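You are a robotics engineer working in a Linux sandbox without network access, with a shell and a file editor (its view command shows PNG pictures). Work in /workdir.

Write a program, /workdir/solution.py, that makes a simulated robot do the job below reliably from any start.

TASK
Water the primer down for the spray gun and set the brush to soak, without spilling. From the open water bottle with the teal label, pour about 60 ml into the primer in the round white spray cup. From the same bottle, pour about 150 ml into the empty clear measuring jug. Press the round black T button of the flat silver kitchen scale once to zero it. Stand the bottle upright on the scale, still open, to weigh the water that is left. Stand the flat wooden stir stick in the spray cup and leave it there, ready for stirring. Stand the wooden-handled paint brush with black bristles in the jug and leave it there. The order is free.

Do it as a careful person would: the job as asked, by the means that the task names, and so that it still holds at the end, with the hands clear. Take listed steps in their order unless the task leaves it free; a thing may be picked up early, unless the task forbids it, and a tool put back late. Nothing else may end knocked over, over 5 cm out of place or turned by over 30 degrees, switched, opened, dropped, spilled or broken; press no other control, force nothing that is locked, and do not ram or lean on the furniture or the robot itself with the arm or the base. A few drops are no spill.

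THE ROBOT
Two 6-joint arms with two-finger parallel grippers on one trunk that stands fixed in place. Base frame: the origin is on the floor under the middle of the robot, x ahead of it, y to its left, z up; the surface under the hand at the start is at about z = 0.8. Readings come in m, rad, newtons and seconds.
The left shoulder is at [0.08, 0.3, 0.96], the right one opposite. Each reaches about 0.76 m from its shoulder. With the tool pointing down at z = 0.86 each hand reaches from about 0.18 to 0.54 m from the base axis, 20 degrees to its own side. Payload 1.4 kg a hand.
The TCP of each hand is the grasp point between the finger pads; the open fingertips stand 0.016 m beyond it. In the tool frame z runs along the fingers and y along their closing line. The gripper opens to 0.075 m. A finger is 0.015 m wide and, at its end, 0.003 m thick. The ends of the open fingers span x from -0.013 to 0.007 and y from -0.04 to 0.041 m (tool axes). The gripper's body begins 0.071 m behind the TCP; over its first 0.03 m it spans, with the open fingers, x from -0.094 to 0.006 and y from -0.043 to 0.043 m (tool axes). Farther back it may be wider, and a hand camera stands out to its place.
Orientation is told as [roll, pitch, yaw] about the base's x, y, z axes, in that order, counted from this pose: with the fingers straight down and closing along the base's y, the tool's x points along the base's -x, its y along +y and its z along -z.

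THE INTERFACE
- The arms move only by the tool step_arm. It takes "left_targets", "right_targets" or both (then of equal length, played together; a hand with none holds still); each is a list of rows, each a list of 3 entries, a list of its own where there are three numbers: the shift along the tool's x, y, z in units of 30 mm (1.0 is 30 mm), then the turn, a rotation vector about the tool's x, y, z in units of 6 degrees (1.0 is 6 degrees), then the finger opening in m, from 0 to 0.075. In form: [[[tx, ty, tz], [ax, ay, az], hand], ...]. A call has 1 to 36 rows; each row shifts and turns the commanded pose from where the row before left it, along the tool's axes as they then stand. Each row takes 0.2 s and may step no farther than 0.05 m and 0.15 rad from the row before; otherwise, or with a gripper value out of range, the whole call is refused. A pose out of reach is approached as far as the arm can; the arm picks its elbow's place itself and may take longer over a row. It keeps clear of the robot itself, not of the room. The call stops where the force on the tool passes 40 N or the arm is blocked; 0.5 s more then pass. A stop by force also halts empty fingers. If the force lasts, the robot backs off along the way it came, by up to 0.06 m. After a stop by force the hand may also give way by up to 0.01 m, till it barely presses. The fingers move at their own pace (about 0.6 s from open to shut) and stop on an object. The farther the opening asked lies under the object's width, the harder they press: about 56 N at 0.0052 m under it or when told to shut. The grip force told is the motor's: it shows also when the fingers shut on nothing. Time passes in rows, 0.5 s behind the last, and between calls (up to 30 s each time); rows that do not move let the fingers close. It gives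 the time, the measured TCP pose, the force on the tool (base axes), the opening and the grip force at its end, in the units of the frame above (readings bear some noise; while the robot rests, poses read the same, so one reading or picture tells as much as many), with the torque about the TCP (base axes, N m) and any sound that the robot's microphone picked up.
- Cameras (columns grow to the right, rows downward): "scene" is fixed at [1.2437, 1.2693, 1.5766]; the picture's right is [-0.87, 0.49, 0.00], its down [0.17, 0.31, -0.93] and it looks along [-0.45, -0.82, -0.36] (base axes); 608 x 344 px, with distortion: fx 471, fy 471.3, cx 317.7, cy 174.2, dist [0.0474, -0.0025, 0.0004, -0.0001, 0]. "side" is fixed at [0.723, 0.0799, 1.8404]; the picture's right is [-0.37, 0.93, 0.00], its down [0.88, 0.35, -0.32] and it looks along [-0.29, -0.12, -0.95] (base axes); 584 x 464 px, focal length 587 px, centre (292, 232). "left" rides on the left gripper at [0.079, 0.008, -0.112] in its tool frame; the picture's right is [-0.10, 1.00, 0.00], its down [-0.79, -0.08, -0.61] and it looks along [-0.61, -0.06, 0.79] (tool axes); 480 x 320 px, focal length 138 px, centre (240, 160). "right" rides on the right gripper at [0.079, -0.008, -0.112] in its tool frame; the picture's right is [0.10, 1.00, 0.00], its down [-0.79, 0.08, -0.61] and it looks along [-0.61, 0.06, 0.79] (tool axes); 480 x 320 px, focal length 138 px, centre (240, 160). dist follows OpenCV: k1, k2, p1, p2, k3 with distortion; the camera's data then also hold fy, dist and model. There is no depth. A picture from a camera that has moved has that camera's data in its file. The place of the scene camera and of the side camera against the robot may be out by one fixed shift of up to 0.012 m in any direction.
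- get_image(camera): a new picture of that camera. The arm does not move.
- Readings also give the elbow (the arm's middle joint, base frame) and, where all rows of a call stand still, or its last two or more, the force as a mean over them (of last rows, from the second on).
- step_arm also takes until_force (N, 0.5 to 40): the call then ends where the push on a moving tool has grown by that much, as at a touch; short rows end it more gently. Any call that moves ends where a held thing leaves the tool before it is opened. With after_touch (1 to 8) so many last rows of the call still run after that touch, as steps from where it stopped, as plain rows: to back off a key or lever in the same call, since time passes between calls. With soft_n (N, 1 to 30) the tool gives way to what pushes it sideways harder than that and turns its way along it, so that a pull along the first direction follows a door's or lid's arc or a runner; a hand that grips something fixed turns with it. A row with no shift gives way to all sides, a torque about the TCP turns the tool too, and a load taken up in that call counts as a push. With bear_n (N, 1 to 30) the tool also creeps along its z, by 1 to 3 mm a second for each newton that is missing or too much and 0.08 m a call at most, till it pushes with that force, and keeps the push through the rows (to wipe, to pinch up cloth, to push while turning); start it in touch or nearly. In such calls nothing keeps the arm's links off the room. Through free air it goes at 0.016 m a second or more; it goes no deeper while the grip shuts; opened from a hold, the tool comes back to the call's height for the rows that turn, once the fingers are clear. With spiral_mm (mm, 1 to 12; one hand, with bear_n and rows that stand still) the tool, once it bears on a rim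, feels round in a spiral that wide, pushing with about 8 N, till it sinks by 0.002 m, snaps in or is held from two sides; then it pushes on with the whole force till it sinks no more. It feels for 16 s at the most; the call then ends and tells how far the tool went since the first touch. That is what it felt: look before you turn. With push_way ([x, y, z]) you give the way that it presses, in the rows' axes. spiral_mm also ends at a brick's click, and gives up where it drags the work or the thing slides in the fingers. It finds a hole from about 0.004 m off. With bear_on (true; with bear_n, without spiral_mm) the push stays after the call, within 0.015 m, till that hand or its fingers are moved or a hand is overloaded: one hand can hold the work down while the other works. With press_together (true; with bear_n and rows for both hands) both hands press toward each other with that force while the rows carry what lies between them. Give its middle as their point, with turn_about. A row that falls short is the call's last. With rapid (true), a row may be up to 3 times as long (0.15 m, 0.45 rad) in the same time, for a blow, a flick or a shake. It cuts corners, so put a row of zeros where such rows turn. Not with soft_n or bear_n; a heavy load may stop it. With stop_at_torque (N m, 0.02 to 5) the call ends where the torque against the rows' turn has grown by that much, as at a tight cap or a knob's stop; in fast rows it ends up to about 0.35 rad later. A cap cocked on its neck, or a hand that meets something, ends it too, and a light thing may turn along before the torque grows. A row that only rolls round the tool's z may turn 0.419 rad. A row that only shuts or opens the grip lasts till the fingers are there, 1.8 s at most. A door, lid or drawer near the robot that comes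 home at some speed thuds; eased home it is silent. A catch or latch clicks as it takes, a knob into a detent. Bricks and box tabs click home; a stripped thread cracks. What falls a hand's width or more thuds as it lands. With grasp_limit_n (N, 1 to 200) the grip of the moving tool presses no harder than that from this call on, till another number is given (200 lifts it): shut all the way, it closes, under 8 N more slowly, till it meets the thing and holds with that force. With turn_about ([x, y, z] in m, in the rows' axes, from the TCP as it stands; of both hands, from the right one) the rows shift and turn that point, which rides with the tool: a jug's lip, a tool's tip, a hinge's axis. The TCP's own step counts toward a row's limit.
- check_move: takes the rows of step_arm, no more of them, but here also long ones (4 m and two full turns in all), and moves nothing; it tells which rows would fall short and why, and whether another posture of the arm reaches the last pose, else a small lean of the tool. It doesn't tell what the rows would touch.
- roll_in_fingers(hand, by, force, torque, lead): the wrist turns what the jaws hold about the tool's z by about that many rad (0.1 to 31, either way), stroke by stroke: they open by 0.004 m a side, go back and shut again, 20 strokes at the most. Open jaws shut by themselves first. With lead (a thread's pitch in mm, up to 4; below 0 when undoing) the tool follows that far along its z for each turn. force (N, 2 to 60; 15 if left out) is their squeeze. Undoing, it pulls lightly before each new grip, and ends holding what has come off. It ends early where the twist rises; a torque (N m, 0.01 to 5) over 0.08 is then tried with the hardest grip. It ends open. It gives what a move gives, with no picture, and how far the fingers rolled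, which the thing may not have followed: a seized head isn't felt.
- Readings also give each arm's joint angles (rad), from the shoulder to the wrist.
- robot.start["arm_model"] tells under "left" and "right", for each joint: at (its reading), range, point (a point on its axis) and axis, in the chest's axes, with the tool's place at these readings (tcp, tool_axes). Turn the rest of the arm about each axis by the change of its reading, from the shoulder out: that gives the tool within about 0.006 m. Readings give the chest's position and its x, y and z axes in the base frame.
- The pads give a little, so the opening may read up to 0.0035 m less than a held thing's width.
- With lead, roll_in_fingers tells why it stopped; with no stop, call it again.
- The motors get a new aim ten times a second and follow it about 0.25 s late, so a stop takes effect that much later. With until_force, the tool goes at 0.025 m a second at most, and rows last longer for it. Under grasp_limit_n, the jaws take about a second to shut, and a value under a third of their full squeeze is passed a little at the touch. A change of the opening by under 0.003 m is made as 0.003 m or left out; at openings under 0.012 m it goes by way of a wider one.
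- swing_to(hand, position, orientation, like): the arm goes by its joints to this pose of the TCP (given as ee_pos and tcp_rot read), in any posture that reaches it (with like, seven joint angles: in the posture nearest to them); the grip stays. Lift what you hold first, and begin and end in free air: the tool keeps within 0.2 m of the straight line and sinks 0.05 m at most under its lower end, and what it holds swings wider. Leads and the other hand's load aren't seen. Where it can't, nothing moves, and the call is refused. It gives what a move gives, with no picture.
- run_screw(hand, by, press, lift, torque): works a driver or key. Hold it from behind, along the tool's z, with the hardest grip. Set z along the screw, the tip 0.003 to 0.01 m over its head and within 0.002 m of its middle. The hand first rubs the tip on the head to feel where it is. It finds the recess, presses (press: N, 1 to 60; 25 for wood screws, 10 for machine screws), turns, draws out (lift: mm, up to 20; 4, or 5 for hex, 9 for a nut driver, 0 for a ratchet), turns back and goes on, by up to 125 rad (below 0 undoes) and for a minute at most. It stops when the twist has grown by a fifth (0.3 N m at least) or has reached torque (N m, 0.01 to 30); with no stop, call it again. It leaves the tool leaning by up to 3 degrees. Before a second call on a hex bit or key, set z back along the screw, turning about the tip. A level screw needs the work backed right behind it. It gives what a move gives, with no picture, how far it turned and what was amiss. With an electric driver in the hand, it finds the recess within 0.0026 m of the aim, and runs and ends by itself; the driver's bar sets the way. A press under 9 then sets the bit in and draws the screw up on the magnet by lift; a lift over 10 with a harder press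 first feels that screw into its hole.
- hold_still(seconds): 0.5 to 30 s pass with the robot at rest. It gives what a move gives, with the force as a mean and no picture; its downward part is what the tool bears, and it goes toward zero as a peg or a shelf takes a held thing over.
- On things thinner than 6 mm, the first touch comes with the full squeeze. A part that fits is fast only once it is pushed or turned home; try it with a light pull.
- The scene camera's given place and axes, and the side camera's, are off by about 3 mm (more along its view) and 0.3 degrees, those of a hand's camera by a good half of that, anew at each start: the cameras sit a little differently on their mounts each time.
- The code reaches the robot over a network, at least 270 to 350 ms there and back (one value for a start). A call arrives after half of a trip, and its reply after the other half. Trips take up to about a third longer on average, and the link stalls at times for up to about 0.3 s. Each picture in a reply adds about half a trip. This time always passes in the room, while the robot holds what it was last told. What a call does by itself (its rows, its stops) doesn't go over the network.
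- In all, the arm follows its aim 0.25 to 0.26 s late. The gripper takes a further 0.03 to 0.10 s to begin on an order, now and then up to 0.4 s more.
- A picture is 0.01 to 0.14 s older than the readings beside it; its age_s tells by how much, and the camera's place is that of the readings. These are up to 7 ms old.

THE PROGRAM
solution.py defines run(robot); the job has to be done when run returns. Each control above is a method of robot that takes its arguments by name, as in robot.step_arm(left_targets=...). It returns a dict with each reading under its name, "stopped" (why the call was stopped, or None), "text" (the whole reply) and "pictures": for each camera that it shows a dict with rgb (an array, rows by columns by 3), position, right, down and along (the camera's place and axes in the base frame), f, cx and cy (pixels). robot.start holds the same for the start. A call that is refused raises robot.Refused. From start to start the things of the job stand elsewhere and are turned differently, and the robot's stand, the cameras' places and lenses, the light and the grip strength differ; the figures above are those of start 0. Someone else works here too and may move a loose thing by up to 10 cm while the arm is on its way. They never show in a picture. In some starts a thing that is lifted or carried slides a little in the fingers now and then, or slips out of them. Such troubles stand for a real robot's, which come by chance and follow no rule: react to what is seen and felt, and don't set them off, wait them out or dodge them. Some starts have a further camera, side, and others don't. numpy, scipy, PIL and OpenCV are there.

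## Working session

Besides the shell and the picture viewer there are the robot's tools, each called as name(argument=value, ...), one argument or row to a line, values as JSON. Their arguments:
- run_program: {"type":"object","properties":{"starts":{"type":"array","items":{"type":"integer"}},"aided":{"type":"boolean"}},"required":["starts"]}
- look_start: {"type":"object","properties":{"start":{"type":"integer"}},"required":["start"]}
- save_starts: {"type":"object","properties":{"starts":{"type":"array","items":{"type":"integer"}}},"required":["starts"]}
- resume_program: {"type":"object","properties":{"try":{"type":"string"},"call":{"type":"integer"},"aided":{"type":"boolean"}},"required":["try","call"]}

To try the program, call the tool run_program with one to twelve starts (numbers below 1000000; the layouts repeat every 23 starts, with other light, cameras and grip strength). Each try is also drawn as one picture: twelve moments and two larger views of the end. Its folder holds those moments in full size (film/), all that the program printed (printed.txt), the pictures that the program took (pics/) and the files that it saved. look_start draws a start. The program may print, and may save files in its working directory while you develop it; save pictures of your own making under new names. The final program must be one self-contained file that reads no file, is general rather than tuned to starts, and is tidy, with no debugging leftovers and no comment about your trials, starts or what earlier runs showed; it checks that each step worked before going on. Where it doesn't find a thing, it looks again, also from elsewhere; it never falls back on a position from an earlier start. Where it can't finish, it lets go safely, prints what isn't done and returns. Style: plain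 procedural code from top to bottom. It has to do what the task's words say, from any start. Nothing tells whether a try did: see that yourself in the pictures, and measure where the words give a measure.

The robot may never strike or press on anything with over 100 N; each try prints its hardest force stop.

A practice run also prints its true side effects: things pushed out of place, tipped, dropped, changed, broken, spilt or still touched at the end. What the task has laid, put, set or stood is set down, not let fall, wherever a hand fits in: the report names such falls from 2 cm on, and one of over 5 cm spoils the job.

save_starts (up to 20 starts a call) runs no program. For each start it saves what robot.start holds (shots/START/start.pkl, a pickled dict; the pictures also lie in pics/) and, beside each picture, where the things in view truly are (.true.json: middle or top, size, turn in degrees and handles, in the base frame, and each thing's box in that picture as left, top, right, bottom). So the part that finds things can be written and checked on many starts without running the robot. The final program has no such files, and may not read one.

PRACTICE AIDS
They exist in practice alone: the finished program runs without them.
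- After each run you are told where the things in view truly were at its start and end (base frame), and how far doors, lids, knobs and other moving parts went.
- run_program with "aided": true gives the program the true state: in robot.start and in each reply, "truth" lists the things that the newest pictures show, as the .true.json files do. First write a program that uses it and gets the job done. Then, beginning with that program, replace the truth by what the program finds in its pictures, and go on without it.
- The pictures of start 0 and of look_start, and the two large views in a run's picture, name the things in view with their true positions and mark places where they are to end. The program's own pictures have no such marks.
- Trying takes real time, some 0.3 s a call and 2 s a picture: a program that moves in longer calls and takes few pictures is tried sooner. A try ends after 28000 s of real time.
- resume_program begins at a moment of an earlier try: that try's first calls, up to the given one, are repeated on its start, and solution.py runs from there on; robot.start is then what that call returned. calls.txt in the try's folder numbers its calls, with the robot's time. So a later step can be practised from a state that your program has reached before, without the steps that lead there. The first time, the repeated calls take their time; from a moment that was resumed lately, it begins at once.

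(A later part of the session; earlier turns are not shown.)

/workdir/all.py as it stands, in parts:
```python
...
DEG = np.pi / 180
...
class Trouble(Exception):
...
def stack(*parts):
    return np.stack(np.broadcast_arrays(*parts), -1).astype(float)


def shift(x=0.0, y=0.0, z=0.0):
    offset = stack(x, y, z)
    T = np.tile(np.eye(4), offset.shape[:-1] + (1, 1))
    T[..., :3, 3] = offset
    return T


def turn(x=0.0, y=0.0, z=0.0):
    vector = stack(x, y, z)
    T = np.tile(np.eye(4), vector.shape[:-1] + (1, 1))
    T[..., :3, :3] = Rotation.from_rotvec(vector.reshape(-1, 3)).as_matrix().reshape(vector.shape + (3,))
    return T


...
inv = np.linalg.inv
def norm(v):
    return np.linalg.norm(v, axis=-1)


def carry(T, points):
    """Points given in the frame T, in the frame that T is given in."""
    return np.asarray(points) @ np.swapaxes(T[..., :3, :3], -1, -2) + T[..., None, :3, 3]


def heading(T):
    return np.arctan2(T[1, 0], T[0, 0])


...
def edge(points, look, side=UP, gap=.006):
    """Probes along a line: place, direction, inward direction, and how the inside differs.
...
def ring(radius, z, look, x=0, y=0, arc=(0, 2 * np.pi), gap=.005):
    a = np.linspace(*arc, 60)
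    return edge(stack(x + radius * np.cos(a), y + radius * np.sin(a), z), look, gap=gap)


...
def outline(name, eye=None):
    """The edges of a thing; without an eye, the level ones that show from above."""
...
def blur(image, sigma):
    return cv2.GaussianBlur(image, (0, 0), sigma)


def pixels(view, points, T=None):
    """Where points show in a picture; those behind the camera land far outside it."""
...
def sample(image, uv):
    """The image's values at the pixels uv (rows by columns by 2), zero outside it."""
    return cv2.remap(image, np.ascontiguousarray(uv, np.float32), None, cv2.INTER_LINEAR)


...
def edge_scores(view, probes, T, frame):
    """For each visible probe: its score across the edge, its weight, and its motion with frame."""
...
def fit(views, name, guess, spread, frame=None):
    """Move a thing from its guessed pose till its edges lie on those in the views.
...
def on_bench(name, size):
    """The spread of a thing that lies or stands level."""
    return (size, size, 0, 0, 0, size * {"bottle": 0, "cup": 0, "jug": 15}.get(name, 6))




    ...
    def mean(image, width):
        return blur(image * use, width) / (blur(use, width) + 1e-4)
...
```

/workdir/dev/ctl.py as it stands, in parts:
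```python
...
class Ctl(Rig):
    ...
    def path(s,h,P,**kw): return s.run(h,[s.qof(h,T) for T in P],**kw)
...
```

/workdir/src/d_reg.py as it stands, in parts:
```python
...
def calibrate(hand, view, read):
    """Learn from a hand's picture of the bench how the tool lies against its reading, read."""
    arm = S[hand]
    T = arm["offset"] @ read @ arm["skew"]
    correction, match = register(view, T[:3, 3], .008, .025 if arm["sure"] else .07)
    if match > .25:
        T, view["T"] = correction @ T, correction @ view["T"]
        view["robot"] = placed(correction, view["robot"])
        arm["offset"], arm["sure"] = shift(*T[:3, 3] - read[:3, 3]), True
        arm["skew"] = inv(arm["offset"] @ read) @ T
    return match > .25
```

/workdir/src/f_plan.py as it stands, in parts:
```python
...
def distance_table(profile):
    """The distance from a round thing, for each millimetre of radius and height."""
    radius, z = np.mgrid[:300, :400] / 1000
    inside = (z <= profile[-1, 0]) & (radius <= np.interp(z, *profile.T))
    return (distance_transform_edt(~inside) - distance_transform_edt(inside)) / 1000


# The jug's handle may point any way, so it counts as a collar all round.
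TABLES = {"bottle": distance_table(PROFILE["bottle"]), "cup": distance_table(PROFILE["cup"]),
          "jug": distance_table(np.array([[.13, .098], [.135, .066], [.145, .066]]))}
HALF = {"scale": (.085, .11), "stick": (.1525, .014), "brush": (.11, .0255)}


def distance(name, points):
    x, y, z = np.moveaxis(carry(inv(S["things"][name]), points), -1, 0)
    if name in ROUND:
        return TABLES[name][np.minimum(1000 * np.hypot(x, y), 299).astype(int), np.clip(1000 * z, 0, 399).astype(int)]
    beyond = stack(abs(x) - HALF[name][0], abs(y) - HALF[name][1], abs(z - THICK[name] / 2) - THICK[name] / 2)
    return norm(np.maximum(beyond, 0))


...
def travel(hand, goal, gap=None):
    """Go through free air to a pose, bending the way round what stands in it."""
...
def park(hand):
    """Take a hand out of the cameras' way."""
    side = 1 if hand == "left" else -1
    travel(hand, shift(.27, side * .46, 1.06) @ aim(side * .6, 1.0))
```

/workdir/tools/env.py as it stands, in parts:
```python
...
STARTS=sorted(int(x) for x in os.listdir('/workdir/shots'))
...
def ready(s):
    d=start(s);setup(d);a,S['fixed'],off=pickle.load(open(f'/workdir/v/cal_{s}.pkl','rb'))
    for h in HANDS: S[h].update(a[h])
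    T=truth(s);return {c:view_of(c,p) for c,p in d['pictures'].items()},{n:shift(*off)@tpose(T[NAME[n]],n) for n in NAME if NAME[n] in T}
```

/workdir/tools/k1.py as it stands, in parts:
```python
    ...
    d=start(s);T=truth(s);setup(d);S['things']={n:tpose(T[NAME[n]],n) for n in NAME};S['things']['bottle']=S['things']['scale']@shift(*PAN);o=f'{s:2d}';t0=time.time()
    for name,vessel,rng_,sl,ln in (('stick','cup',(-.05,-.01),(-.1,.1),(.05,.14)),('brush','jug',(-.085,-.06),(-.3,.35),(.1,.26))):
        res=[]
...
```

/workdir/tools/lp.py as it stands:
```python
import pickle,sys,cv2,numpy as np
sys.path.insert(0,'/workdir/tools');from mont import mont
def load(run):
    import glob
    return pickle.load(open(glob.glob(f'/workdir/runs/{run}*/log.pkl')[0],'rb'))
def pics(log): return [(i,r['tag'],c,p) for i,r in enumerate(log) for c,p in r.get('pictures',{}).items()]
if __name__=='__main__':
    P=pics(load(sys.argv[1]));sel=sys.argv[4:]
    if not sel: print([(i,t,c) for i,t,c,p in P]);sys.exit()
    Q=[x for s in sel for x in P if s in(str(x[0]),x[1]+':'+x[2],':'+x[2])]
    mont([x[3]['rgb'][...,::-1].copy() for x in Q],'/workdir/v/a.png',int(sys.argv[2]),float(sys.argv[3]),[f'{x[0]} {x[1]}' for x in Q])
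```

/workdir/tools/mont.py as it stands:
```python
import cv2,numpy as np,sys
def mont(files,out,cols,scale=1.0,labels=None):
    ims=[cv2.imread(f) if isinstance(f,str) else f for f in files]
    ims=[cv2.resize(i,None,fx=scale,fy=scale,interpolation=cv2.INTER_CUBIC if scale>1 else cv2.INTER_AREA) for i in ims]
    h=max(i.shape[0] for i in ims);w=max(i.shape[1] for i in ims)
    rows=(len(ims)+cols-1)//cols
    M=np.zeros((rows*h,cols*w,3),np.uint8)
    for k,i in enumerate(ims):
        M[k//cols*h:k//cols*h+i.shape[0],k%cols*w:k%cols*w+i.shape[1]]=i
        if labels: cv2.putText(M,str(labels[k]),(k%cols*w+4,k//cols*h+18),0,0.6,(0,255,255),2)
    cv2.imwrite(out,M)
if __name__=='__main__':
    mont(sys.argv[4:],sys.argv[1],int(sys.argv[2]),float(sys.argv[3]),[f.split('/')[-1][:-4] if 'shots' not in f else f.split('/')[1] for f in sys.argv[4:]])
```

View /workdir/v/a.png

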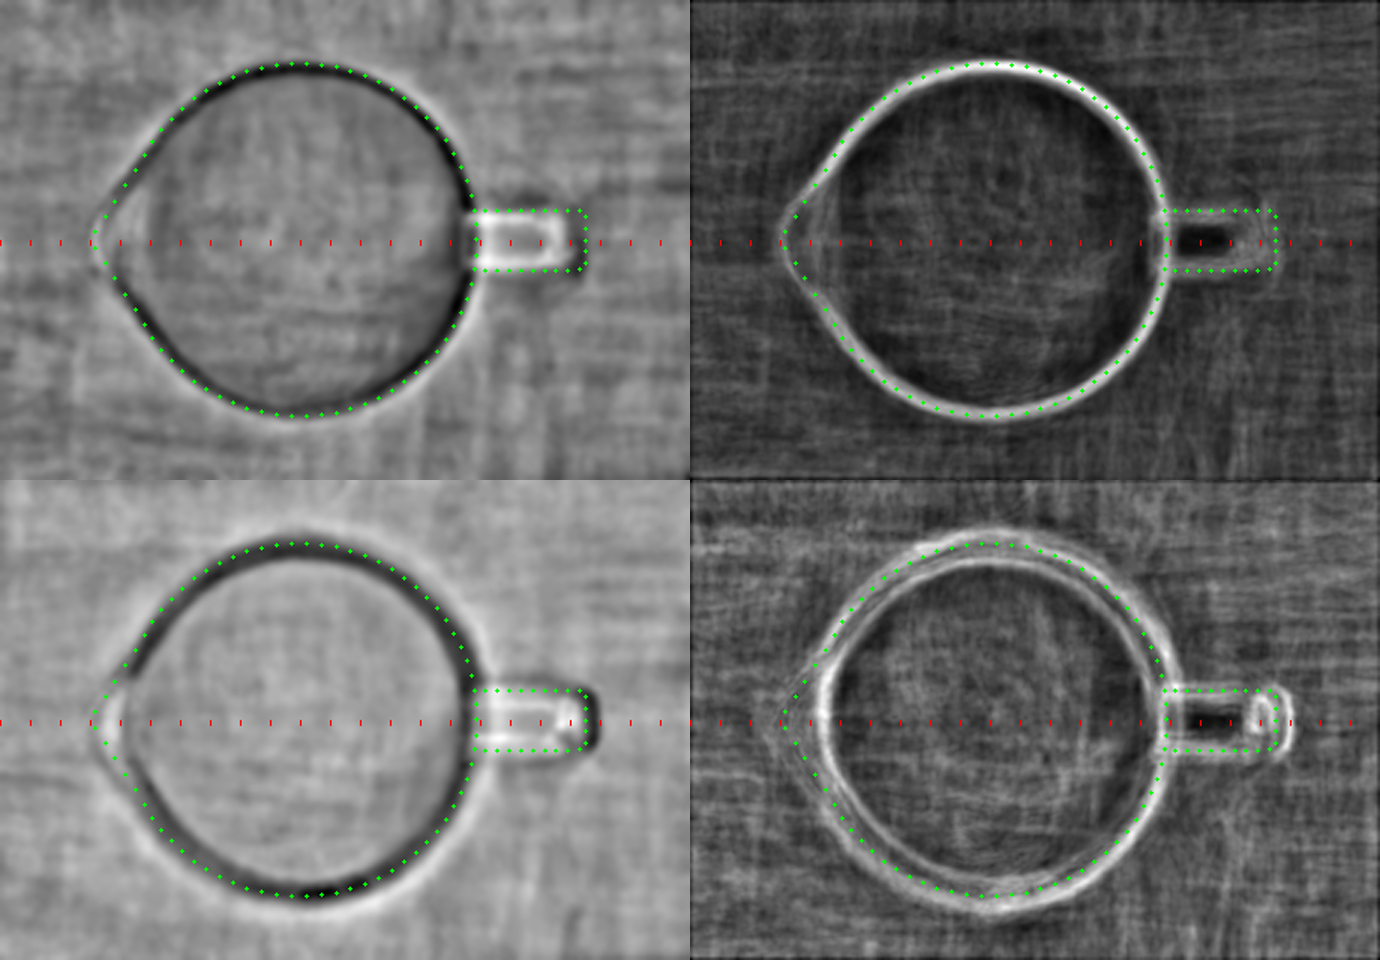

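```bash
cd /workdir && cat > tools/j4.py <<'EOF'
from env import *
def mk(rim,side,end,bar,inner):
    def f(eye):
        p=[ring(.059,.145,rim,arc=(-2.6,2.6),gap=.003),edge([(-.05,.031,.145),(-.069,0,.145),(-.05,-.031,.145)],rim,gap=.003),
           edge([(.059,-.0095,.128),(.09,-.0095,.128)],side,gap=.003),edge([(.09,.0095,.128),(.059,.0095,.128)],side,gap=.003),
           edge([(.093,-.009,.125),(.093,.009,.125)],end,gap=.003),edge([(.099,-.009,.125),(.099,.009,.125)],-np.array(end)*(1,1,1,-1),gap=.003),
           edge([(.058,.009,.13),(.058,-.009,.13)],inner,gap=.003)]
        p+=[edge([(x,0,.035),(x,0,.115)],bar,eye*(1,1,0)) for x in (.086,.098)]
        return np.vstack(p)
    return f
z=(0,0,0,0)
M={'old':mk((-.4,0,0,.6),(0,0,0,1),(0,0,0,.5),(0,0,0,.5),z),'signed':mk((-1,0,0,0),(1,0,0,0),(1,0,0,0),z,(1,0,0,0)),'mix':mk((-.7,0,0,.3),(.7,0,0,.3),(.7,0,0,.3),z,(1,0,0,0)),
   'cool':mk((-.7,0,0,.3),(.5,-.5,0,.3),(.5,0,0,.3),z,(.5,0,0,0)),'cool2':mk((-.7,0,0,.5),(.3,-.7,0,.5),(.5,0,0,.3),(0,0,0,.3),(.5,0,0,0))}
yaws=np.arange(0,360,4);R={}
for s in STARTS:
    V,P=ready(s);T=fit([V['side']],'jug',P['jug']@turn(z=1.5),(.003,.003,0,0,0,0))[0]@turn(z=-1.5)
    T=shift(*(T[:3,3]+P['jug'][:3,3])/2)@turn(z=heading(T))
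    for k,f in M.items():
        for c in ('side','scene'):
            q=[]
            for a in yaws:
                U=T@turn(z=a*DEG);sc,w,_=edge_scores(V[c],f((inv(U)@V[c]['T'])[:3,3]),U,U);q.append(sc[:,59:62].mean(1).sum() if len(sc) else 0)
            R.setdefault((k,c),[]).append(q)
ok=(yaws<=16)|(yaws>=344)
for k in M:
    for nm,Q in (('side',np.array(R[k,'side'])),('both',np.array(R[k,'side'])+.5*np.array(R[k,'scene']))):
        m=Q[:,ok].max(1)-Q[:,~ok].max(1);print(k,nm,(m<0).sum(),np.percentile(m,[0,5,20,50]).round(1),[STARTS[i]%23 for i in np.flatnonzero(m<0)])
EOF
time python tools/j4.py
```

```text
old side 22 [-5.4 -2.7 -0.8  2.2] [0, 3, 4, 7, 8, 11, 12, 22, 3, 8, 11, 17, 3, 4, 8, 22, 8, 3, 12, 6, 8, 8]
old both 23 [-5.9 -2.9 -0.9  2.1] [0, 3, 7, 8, 12, 22, 3, 8, 11, 17, 0, 3, 4, 7, 8, 22, 8, 3, 12, 6, 8, 12, 8]
signed side 49 [-10.6  -8.5  -4.5  -1.5] [0, 1, 3, 4, 5, 7, 8, 11, 12, 13, 15, 17, 18, 20, 22, 0, 3, 5, 7, 8, 9, 10, 11, 13, 14, 15, 17, 20, 21, 22, 0, 1, 3, 7, 8, 9, 18, 4, 13, 22, 17, 3, 12, 21, 20, 6, 8, 12, 8]
signed both 50 [-10.8  -8.4  -5.9  -1.3] [0, 1, 3, 4, 5, 7, 8, 12, 13, 15, 17, 18, 20, 21, 22, 0, 3, 5, 7, 8, 10, 11, 13, 14, 15, 17, 20, 21, 22, 0, 1, 2, 3, 5, 7, 8, 18, 4, 13, 22, 8, 17, 3, 12, 20, 6, 8, 12, 8, 13]
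mix side 29 [-7.2 -3.9 -1.9  1. ] [0, 1, 3, 7, 8, 15, 17, 22, 3, 7, 8, 11, 13, 15, 17, 0, 1, 3, 7, 8, 18, 22, 17, 3, 12, 20, 8, 12, 8]
mix both 29 [-7.2 -4.5 -2.3  1.3] [0, 1, 3, 7, 8, 15, 22, 0, 3, 7, 8, 11, 13, 15, 17, 1, 3, 7, 8, 18, 22, 8, 17, 3, 12, 20, 6, 8, 8]
cool side 27 [-9.3 -5.9 -1.7  2.1] [0, 3, 4, 7, 8, 11, 15, 17, 22, 0, 3, 8, 11, 13, 15, 17, 1, 3, 8, 18, 4, 22, 8, 17, 3, 8, 8]
cool both 24 [-8.3 -5.6 -2.4  2.4] [0, 3, 8, 15, 17, 22, 0, 3, 7, 8, 11, 13, 15, 17, 1, 3, 8, 4, 22, 8, 17, 3, 8, 8]
cool2 side 22 [-10.6  -6.8  -1.7   3.1] [0, 3, 4, 7, 8, 15, 22, 0, 3, 8, 11, 13, 15, 17, 3, 8, 22, 8, 17, 3, 8, 8]
cool2 both 21 [-9.3 -5.7 -1.3  3.7] [0, 3, 7, 8, 15, 22, 0, 3, 8, 11, 13, 15, 17, 3, 8, 22, 8, 17, 3, 8, 8]
real	7m5.984s
user	7m15.396s
sys	0m0.999s
```

```bash
cd /workdir && cat > tools/j5.py <<'EOF'
from env import *
X,Y=np.meshgrid(np.arange(-.12,.12,.0008),np.arange(.12,-.12,-.0008));ims=[];b=[]
for s,e in ((8,-152),(22,-78),(31,-144),(40,-73),(34,92)):
    V,P=ready(s);v=V['side'];im=sample(v['rgb'],pixels(v,carry(P['jug'],stack(X,Y,.145))))[...,::-1].copy();ims.append(im.copy())
    for a,col in((0,(0,255,0)),(e,(0,0,255))):
        T=fit([v],'jug',P['jug']@turn(z=a*DEG),(.003,.003,0,0,0,.05))[0];U=inv(P['jug'])@T
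        for p in carry(U,outline('jug')[:,:3]):
            if p[2]>.1: cv2.circle(im,(int((p[0]+.12)/.0008),int((.12-p[1])/.0008)),1,col,-1)
    b.append(im)
mont(ims+b,'v/a.png',5)
EOF
python tools/j5.py
```

```text
(no output)
```

View /workdir/v/a.png

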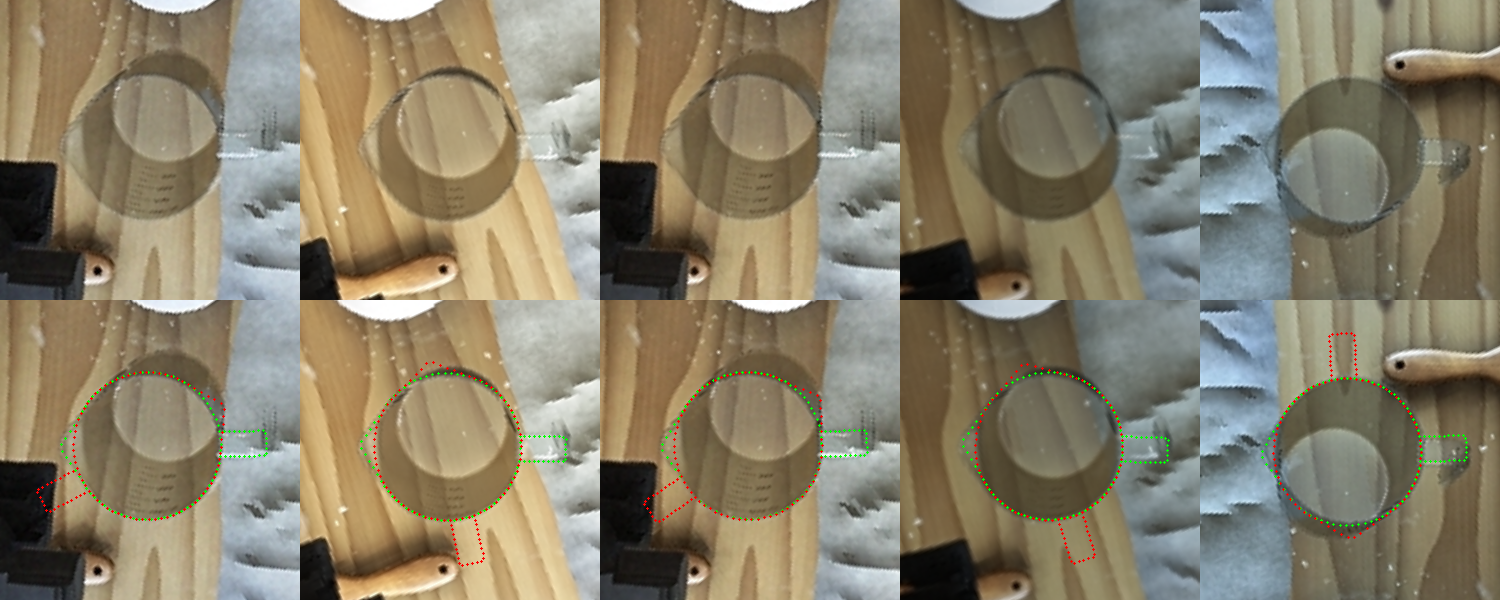

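```bash
cd /workdir && cat > tools/j6.py <<'EOF'
from env import *
from scipy.ndimage import uniform_filter1d as box1
import os
if not os.path.exists('v/jug.pkl'):
    D=[]
    for s in STARTS:
        V,P=ready(s);v=V['side'];rng=np.random.default_rng(s)
        F=[fit([v,V['scene']],'jug',P['jug']@turn(z=a),on_bench('jug',.003)) for a in rng.uniform(0,6.28,2)]
        D.append(({k:v[k] for k in v if k!='contrasts'},shift(*max(F,key=lambda f:f[1])[0][:3,3])@turn(z=heading(P['jug']))))
    pickle.dump(D,open('v/jug.pkl','wb'))
D=pickle.load(open('v/jug.pkl','rb'))
A=np.arange(180)*2*DEG
def feats(v,T):
    L=np.log(v['rgb'].astype(np.float32)+10);g=L.mean(2);im=np.dstack([g,L[...,0]-L[...,2],np.log(blur(abs(g-blur(g,1.)),.7)+.005)])
    def strip(r0,r1,z):
        r=np.linspace(r0,r1,8)[:,None];return sample(im,pixels(v,carry(T,stack(r*np.cos(A),r*np.sin(A),z)))).mean(0)
    def bump(x,w,far):
        m=box1(x,w,axis=0,mode='wrap');a,b=m-np.roll(m,far,0),m-np.roll(m,-far,0);return np.c_[np.minimum(a,b).clip(0),np.maximum(a,b).clip(None,0)]
    h1=bump(strip(.064,.08,.128),7,9);h2=bump(strip(.08,.096,.126),5,8)
    s1=np.roll(bump(strip(.061,.066,.145)-strip(.071,.076,.145),9,16),90,0);s2=np.roll(bump(strip(.056,.06,.145)-strip(.046,.05,.145),11,16),90,0)
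    return np.c_[h1,h2,s1,s2]
X=np.array([feats(*d) for d in D]);sd=X.std((0,1));Xn=np.tanh(X/sd/3)*3
from scipy.optimize import minimize
from scipy.special import logsumexp
ok=(A<=12*DEG)|(A>=348*DEG)
def train(I,cols):
    f=lambda w:(logsumexp(Xn[I][...,cols]@w,1)-logsumexp((Xn[I][...,cols]@w)[:,ok],1)).sum()+2*abs(w).sum()*.3+.5*w@w
    return minimize(f,np.zeros(len(cols))).x
lay=np.array(STARTS)%23
for cols in (list(range(24)),):
    w=train(np.arange(80),cols);print(w.reshape(-1,6).round(2));print(sd.reshape(-1,6));m=[]
    for k in range(4):
        w=train(np.flatnonzero(lay%4!=k),cols);I=np.flatnonzero(lay%4==k);Q=Xn[I][...,cols]@w;m+=list(zip((Q[:,ok].max(1)-Q[:,(A>24*DEG)&(A<336*DEG)].max(1)).round(1).tolist(),lay[I].tolist(),(2*Q.argmax(1)).tolist()))
    print(sorted(m)[:20])
EOF
time OMP_NUM_THREADS=1 python tools/j6.py
```

```text
[[ 0.7  -0.11  0.3   0.33 -1.71  0.23]
 [-0.38 -0.    1.76  0.93 -1.16  0.32]
 [-0.21  0.23 -0.   -0.52 -1.01  0.13]
 [ 0.5  -0.04 -0.51 -0.   -0.   -0.97]]
[[0.047 0.024 0.196 0.077 0.03  0.163]
 [0.07  0.029 0.269 0.111 0.035 0.218]
 [0.074 0.046 0.288 0.092 0.036 0.273]
 [0.059 0.029 0.225 0.065 0.039 0.282]]
[(-3.4, 2, 244), (-2.9, 8, 196), (-2.2, 16, 116), (-2.1, 8, 202), (-1.8, 2, 242), (-1.7, 8, 194), (-1.4, 8, 202), (-1.4, 12, 102), (-1.0, 8, 198), (-0.6, 4, 198), (-0.5, 16, 112), (-0.4, 3, 22), (-0.3, 4, 182), (-0.3, 8, 202), (-0.3, 22, 182), (-0.2, 17, 278), (0.2, 12, 0), (0.3, 15, 356), (0.4, 12, 0), (0.8, 12, 0)]
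real	1m0.859s
user	0m59.216s
sys	0m1.547s
```

```bash
cd /workdir && python - <<'EOF'
s=open('src/f_plan.py').read()
s=s.replace('''# The jug's handle may point any way, so it counts as a collar all round.
TABLES = {"bottle": distance_table(PROFILE["bottle"]), "cup": distance_table(PROFILE["cup"]),
          "jug": distance_table(np.array([[.13, .098], [.135, .066], [.145, .066]]))}
HALF = {"scale": (.085, .11), "stick": (.1525, .014), "brush": (.11, .0255)}


def distance(name, points):
    x, y, z = np.moveaxis(carry(inv(S["things"][name]), points), -1, 0)
    if name in ROUND:
        return TABLES[name][np.minimum(1000 * np.hypot(x, y), 299).astype(int), np.clip(1000 * z, 0, 399).astype(int)]
    beyond = stack(abs(x) - HALF[name][0], abs(y) - HALF[name][1], abs(z - THICK[name] / 2) - THICK[name] / 2)
    return norm(np.maximum(beyond, 0))
''','''TABLES = {name: distance_table(PROFILE[name]) for name in ROUND}
BOXES = {  # middle and half size
    "jug": [((.075, 0, .08), (.024, .011, .054)), ((-.06, 0, .14), (.01, .012, .005))],
    "scale": [((0, 0, .009), (.085, .11, .009))],
    "stick": [((0, 0, .002), (.1525, .014, .002))],
    "brush": [((.05, 0, .008), (.06, .0255, .008)), ((-.06, 0, .008), (.05, .015, .008))],
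}


def distance(name, points):
    local = carry(inv(S["things"][name]), points)
    gaps = [norm(np.maximum(abs(local - middle) - half, 0)) for middle, half in BOXES.get(name, ())]
    if name in ROUND:
        radius, z = 1000 * norm(local[..., :2]), 1000 * local[..., 2]
        gaps.append(TABLES[name][np.minimum(radius, 299).astype(int), np.clip(z, 0, 399).astype(int)])
    return np.min(gaps, 0)
''')
s=s.replace('''    side = 1 if hand == "left" else -1
    travel(hand, shift(.27, side * .46, 1.06) @ aim(side * .6, 1.0))
''','''    arm, side = S[hand], 1 if hand == "left" else -1
    if arm["holds"]:
        travel(hand, shift(.45, side * .45, 1.1) @ aim(side * .4, .2))
    else:
        travel(hand, shift(.29, side * .45, 1.05) @ aim(side * .6, 1.0))
    command = arm["command"]
    S["last"] = S["robot"].swing_to(
        hand=hand, position=command[:3, 3].tolist(), like=list(S["last"][hand + "_joint angles"]),
        orientation=Rotation.from_matrix((command @ DOWN)[:3, :3]).as_euler("xyz").tolist())
''')
open('src/f_plan.py','w').write(s)
s=open('src/d_reg.py').read()
s=s.replace("if match > .25:","if match > .17:").replace("return match > .25","return match > .17")
open('src/d_reg.py','w').write(s)
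s=open('tools/k1.py').read().replace("HALF[name][0]","PROFILE[name][-1,0]").replace("(-.085,-.06),(-.3,.35),(.1,.26)","(-.085,-.048),(-.4,.35),(-.2,.2)").replace("(-.05,-.01)","(-.06,.0)")
open('tools/k1.py','w').write(s)
EOF
OMP_NUM_THREADS=1 python tools/k1.py | cut -c1-200
```

```text
 0 | stick r 4.54 [-0.06 -0.1   0.44  0.11] [3.9 0.6 0.  0.  0. ] other 231 | brush r 0.07 [-0.07 -0.02 -0.12  0.03] [0.  0.1 0.  0.  0. ] other 921 1.1
 1 | stick l 0.00 [-0.03  0.    0.    0.1 ] [0. 0. 0. 0. 0.] other 505 | brush r 9.36 [-0.06 -0.38  0.31  0.2 ] [3.2 2.9 3.  0.  0. ] other 586 1.1
 2 | stick l 0.00 [-0.03  0.    0.    0.1 ] [0. 0. 0. 0. 0.] other 438 | brush r 6.43 [-0.06 -0.34  0.08  0.2 ] [1.1 1.4 3.7 0.  0. ] other 480 1.1
 3 | stick r 0.00 [-0.01 -0.    0.55  0.11] [0. 0. 0. 0. 0.] other 3 | brush r 1.92 [-0.07 -0.32  0.66  0.2 ] [0.3 0.5 1.  0.  0. ] other 643 1.1
 4 | stick l 0.33 [-0.   -0.1   0.31  0.05] [0.3 0.  0.  0.  0. ] other 1 | brush r 4.29 [-0.06 -0.33  0.82  0.2 ] [0.8 1.1 2.4 0.  0. ] other 639 1.1
 5 | stick r 0.00 [-0.03  0.    0.    0.1 ] [0. 0. 0. 0. 0.] other 444 | brush r 9.37 [-0.06 -0.36  0.34  0.2 ] [3.5 3.2 2.6 0.  0. ] other 736 1.1
 6 | stick l 1.31 [-0.05  0.   -0.2   0.12] [1.3 0.  0.  0.  0. ] other 416 | brush r 0.86 [-0.08 -0.15 -0.54  0.08] [0.2 0.6 0.  0.  0. ] other 700 1.2
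 7 | stick r 0.01 [-0.06 -0.04 -0.1   0.08] [0. 0. 0. 0. 0.] other 468 | brush r 0.00 [-0.08 -0.    1.21  0.03] [0. 0. 0. 0. 0.] other 555 1.2
 8 | stick r 0.00 [-0.03  0.    0.    0.1 ] [0. 0. 0. 0. 0.] other 592 | brush r 0.00 [-0.08  0.   -0.58  0.13] [0. 0. 0. 0. 0.] other 939 1.2
 9 | stick r 0.17 [-0.   -0.1   0.22  0.11] [0.  0.1 0.  0.  0. ] other 1 | brush r 9.58 [-0.07 -0.36  0.21  0.2 ] [3.7 3.4 2.2 0.  0.1] other 483 1.2
10 | stick l 0.00 [-0.06  0.01 -0.02  0.14] [0. 0. 0. 0. 0.] other 522 | brush r 10.40 [-0.06 -0.29 -0.27  0.2 ] [3.5 3.9 2.9 0.  0. ] other 561 1.1
11 | stick l 1.11 [-0.05 -0.01 -0.32  0.07] [1.1 0.  0.  0.  0. ] other 368 | brush r 8.37 [-0.07 -0.4   0.62  0.2 ] [2.6 2.3 3.2 0.  0.1] other 585 1.2
12 | stick l 1.00 [-0.03  0.1   0.38  0.13] [0.9 0.1 0.  0.  0. ] other 1 | brush r 0.10 [-0.07 -0.16  0.8   0.15] [0. 0. 0. 0. 0.] other 477 1.2
13 | stick r 0.15 [-0.05 -0.1   0.4   0.07] [0.1 0.  0.  0.  0. ] other 278 | brush r 0.00 [-0.07 -0.01  1.21  0.01] [0. 0. 0. 0. 0.] other 738 1.2
14 | stick l 2.29 [-0.05  0.05 -0.55  0.1 ] [1.9 0.4 0.  0.  0. ] other 368 | brush r 9.37 [-0.06 -0.36  0.34  0.2 ] [3.5 3.2 2.6 0.  0. ] other 736 1.1
15 | stick r 0.17 [-0.   -0.1  -0.07  0.1 ] [0.  0.1 0.  0.  0. ] other 1 | brush r 0.18 [-0.08  0.07  0.64  0.17] [0.  0.2 0.  0.  0. ] other 477 1.1
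16 | stick r 0.17 [-0.   -0.1   1.07  0.05] [0.  0.1 0.  0.  0. ] other 1 | brush r 6.13 [-0.05 -0.26 -0.63  0.2 ] [1.3 1.  3.7 0.  0. ] other 466 1.1
17 | stick r 0.00 [-0.01  0.    0.15  0.08] [0. 0. 0. 0. 0.] other 436 | brush r 0.40 [-0.08  0.22 -0.56  0.11] [0.1 0.3 0.  0.  0. ] other 737 1.1
18 | stick l 0.79 [-0.03  0.   -1.24  0.08] [0.8 0.  0.  0.  0. ] other 407 | brush r 0.12 [-0.07 -0.16  0.81  0.19] [0.  0.1 0.  0.  0. ] other 431 1.1
19 | stick l 0.00 [-0.01  0.   -0.71  0.05] [0. 0. 0. 0. 0.] other 427 | brush r 9.37 [-0.06 -0.36  0.34  0.2 ] [3.5 3.2 2.6 0.  0. ] other 736 1.1
20 | stick l 0.00 [-0.   -0.06 -0.85  0.13] [0. 0. 0. 0. 0.] other 266 | brush r 6.37 [-0.07 -0.03 -0.24  0.05] [2.6 3.7 0.1 0.  0. ] other 769 1.1
21 | stick r 0.07 [-0.   -0.1   0.05  0.11] [0.  0.1 0.  0.  0. ] other 673 | brush r 9.43 [-0.07 -0.36  0.54  0.2 ] [3.7 3.4 2.2 0.  0. ] other 336 1.1
22 | stick r 4.47 [-0.06  0.1   0.55  0.1 ] [4.  0.5 0.  0.  0. ] other 504 | brush r 2.96 [-0.08 -0.12 -0.28  0.08] [1.1 1.8 0.  0.  0. ] other 1037 1.1
```

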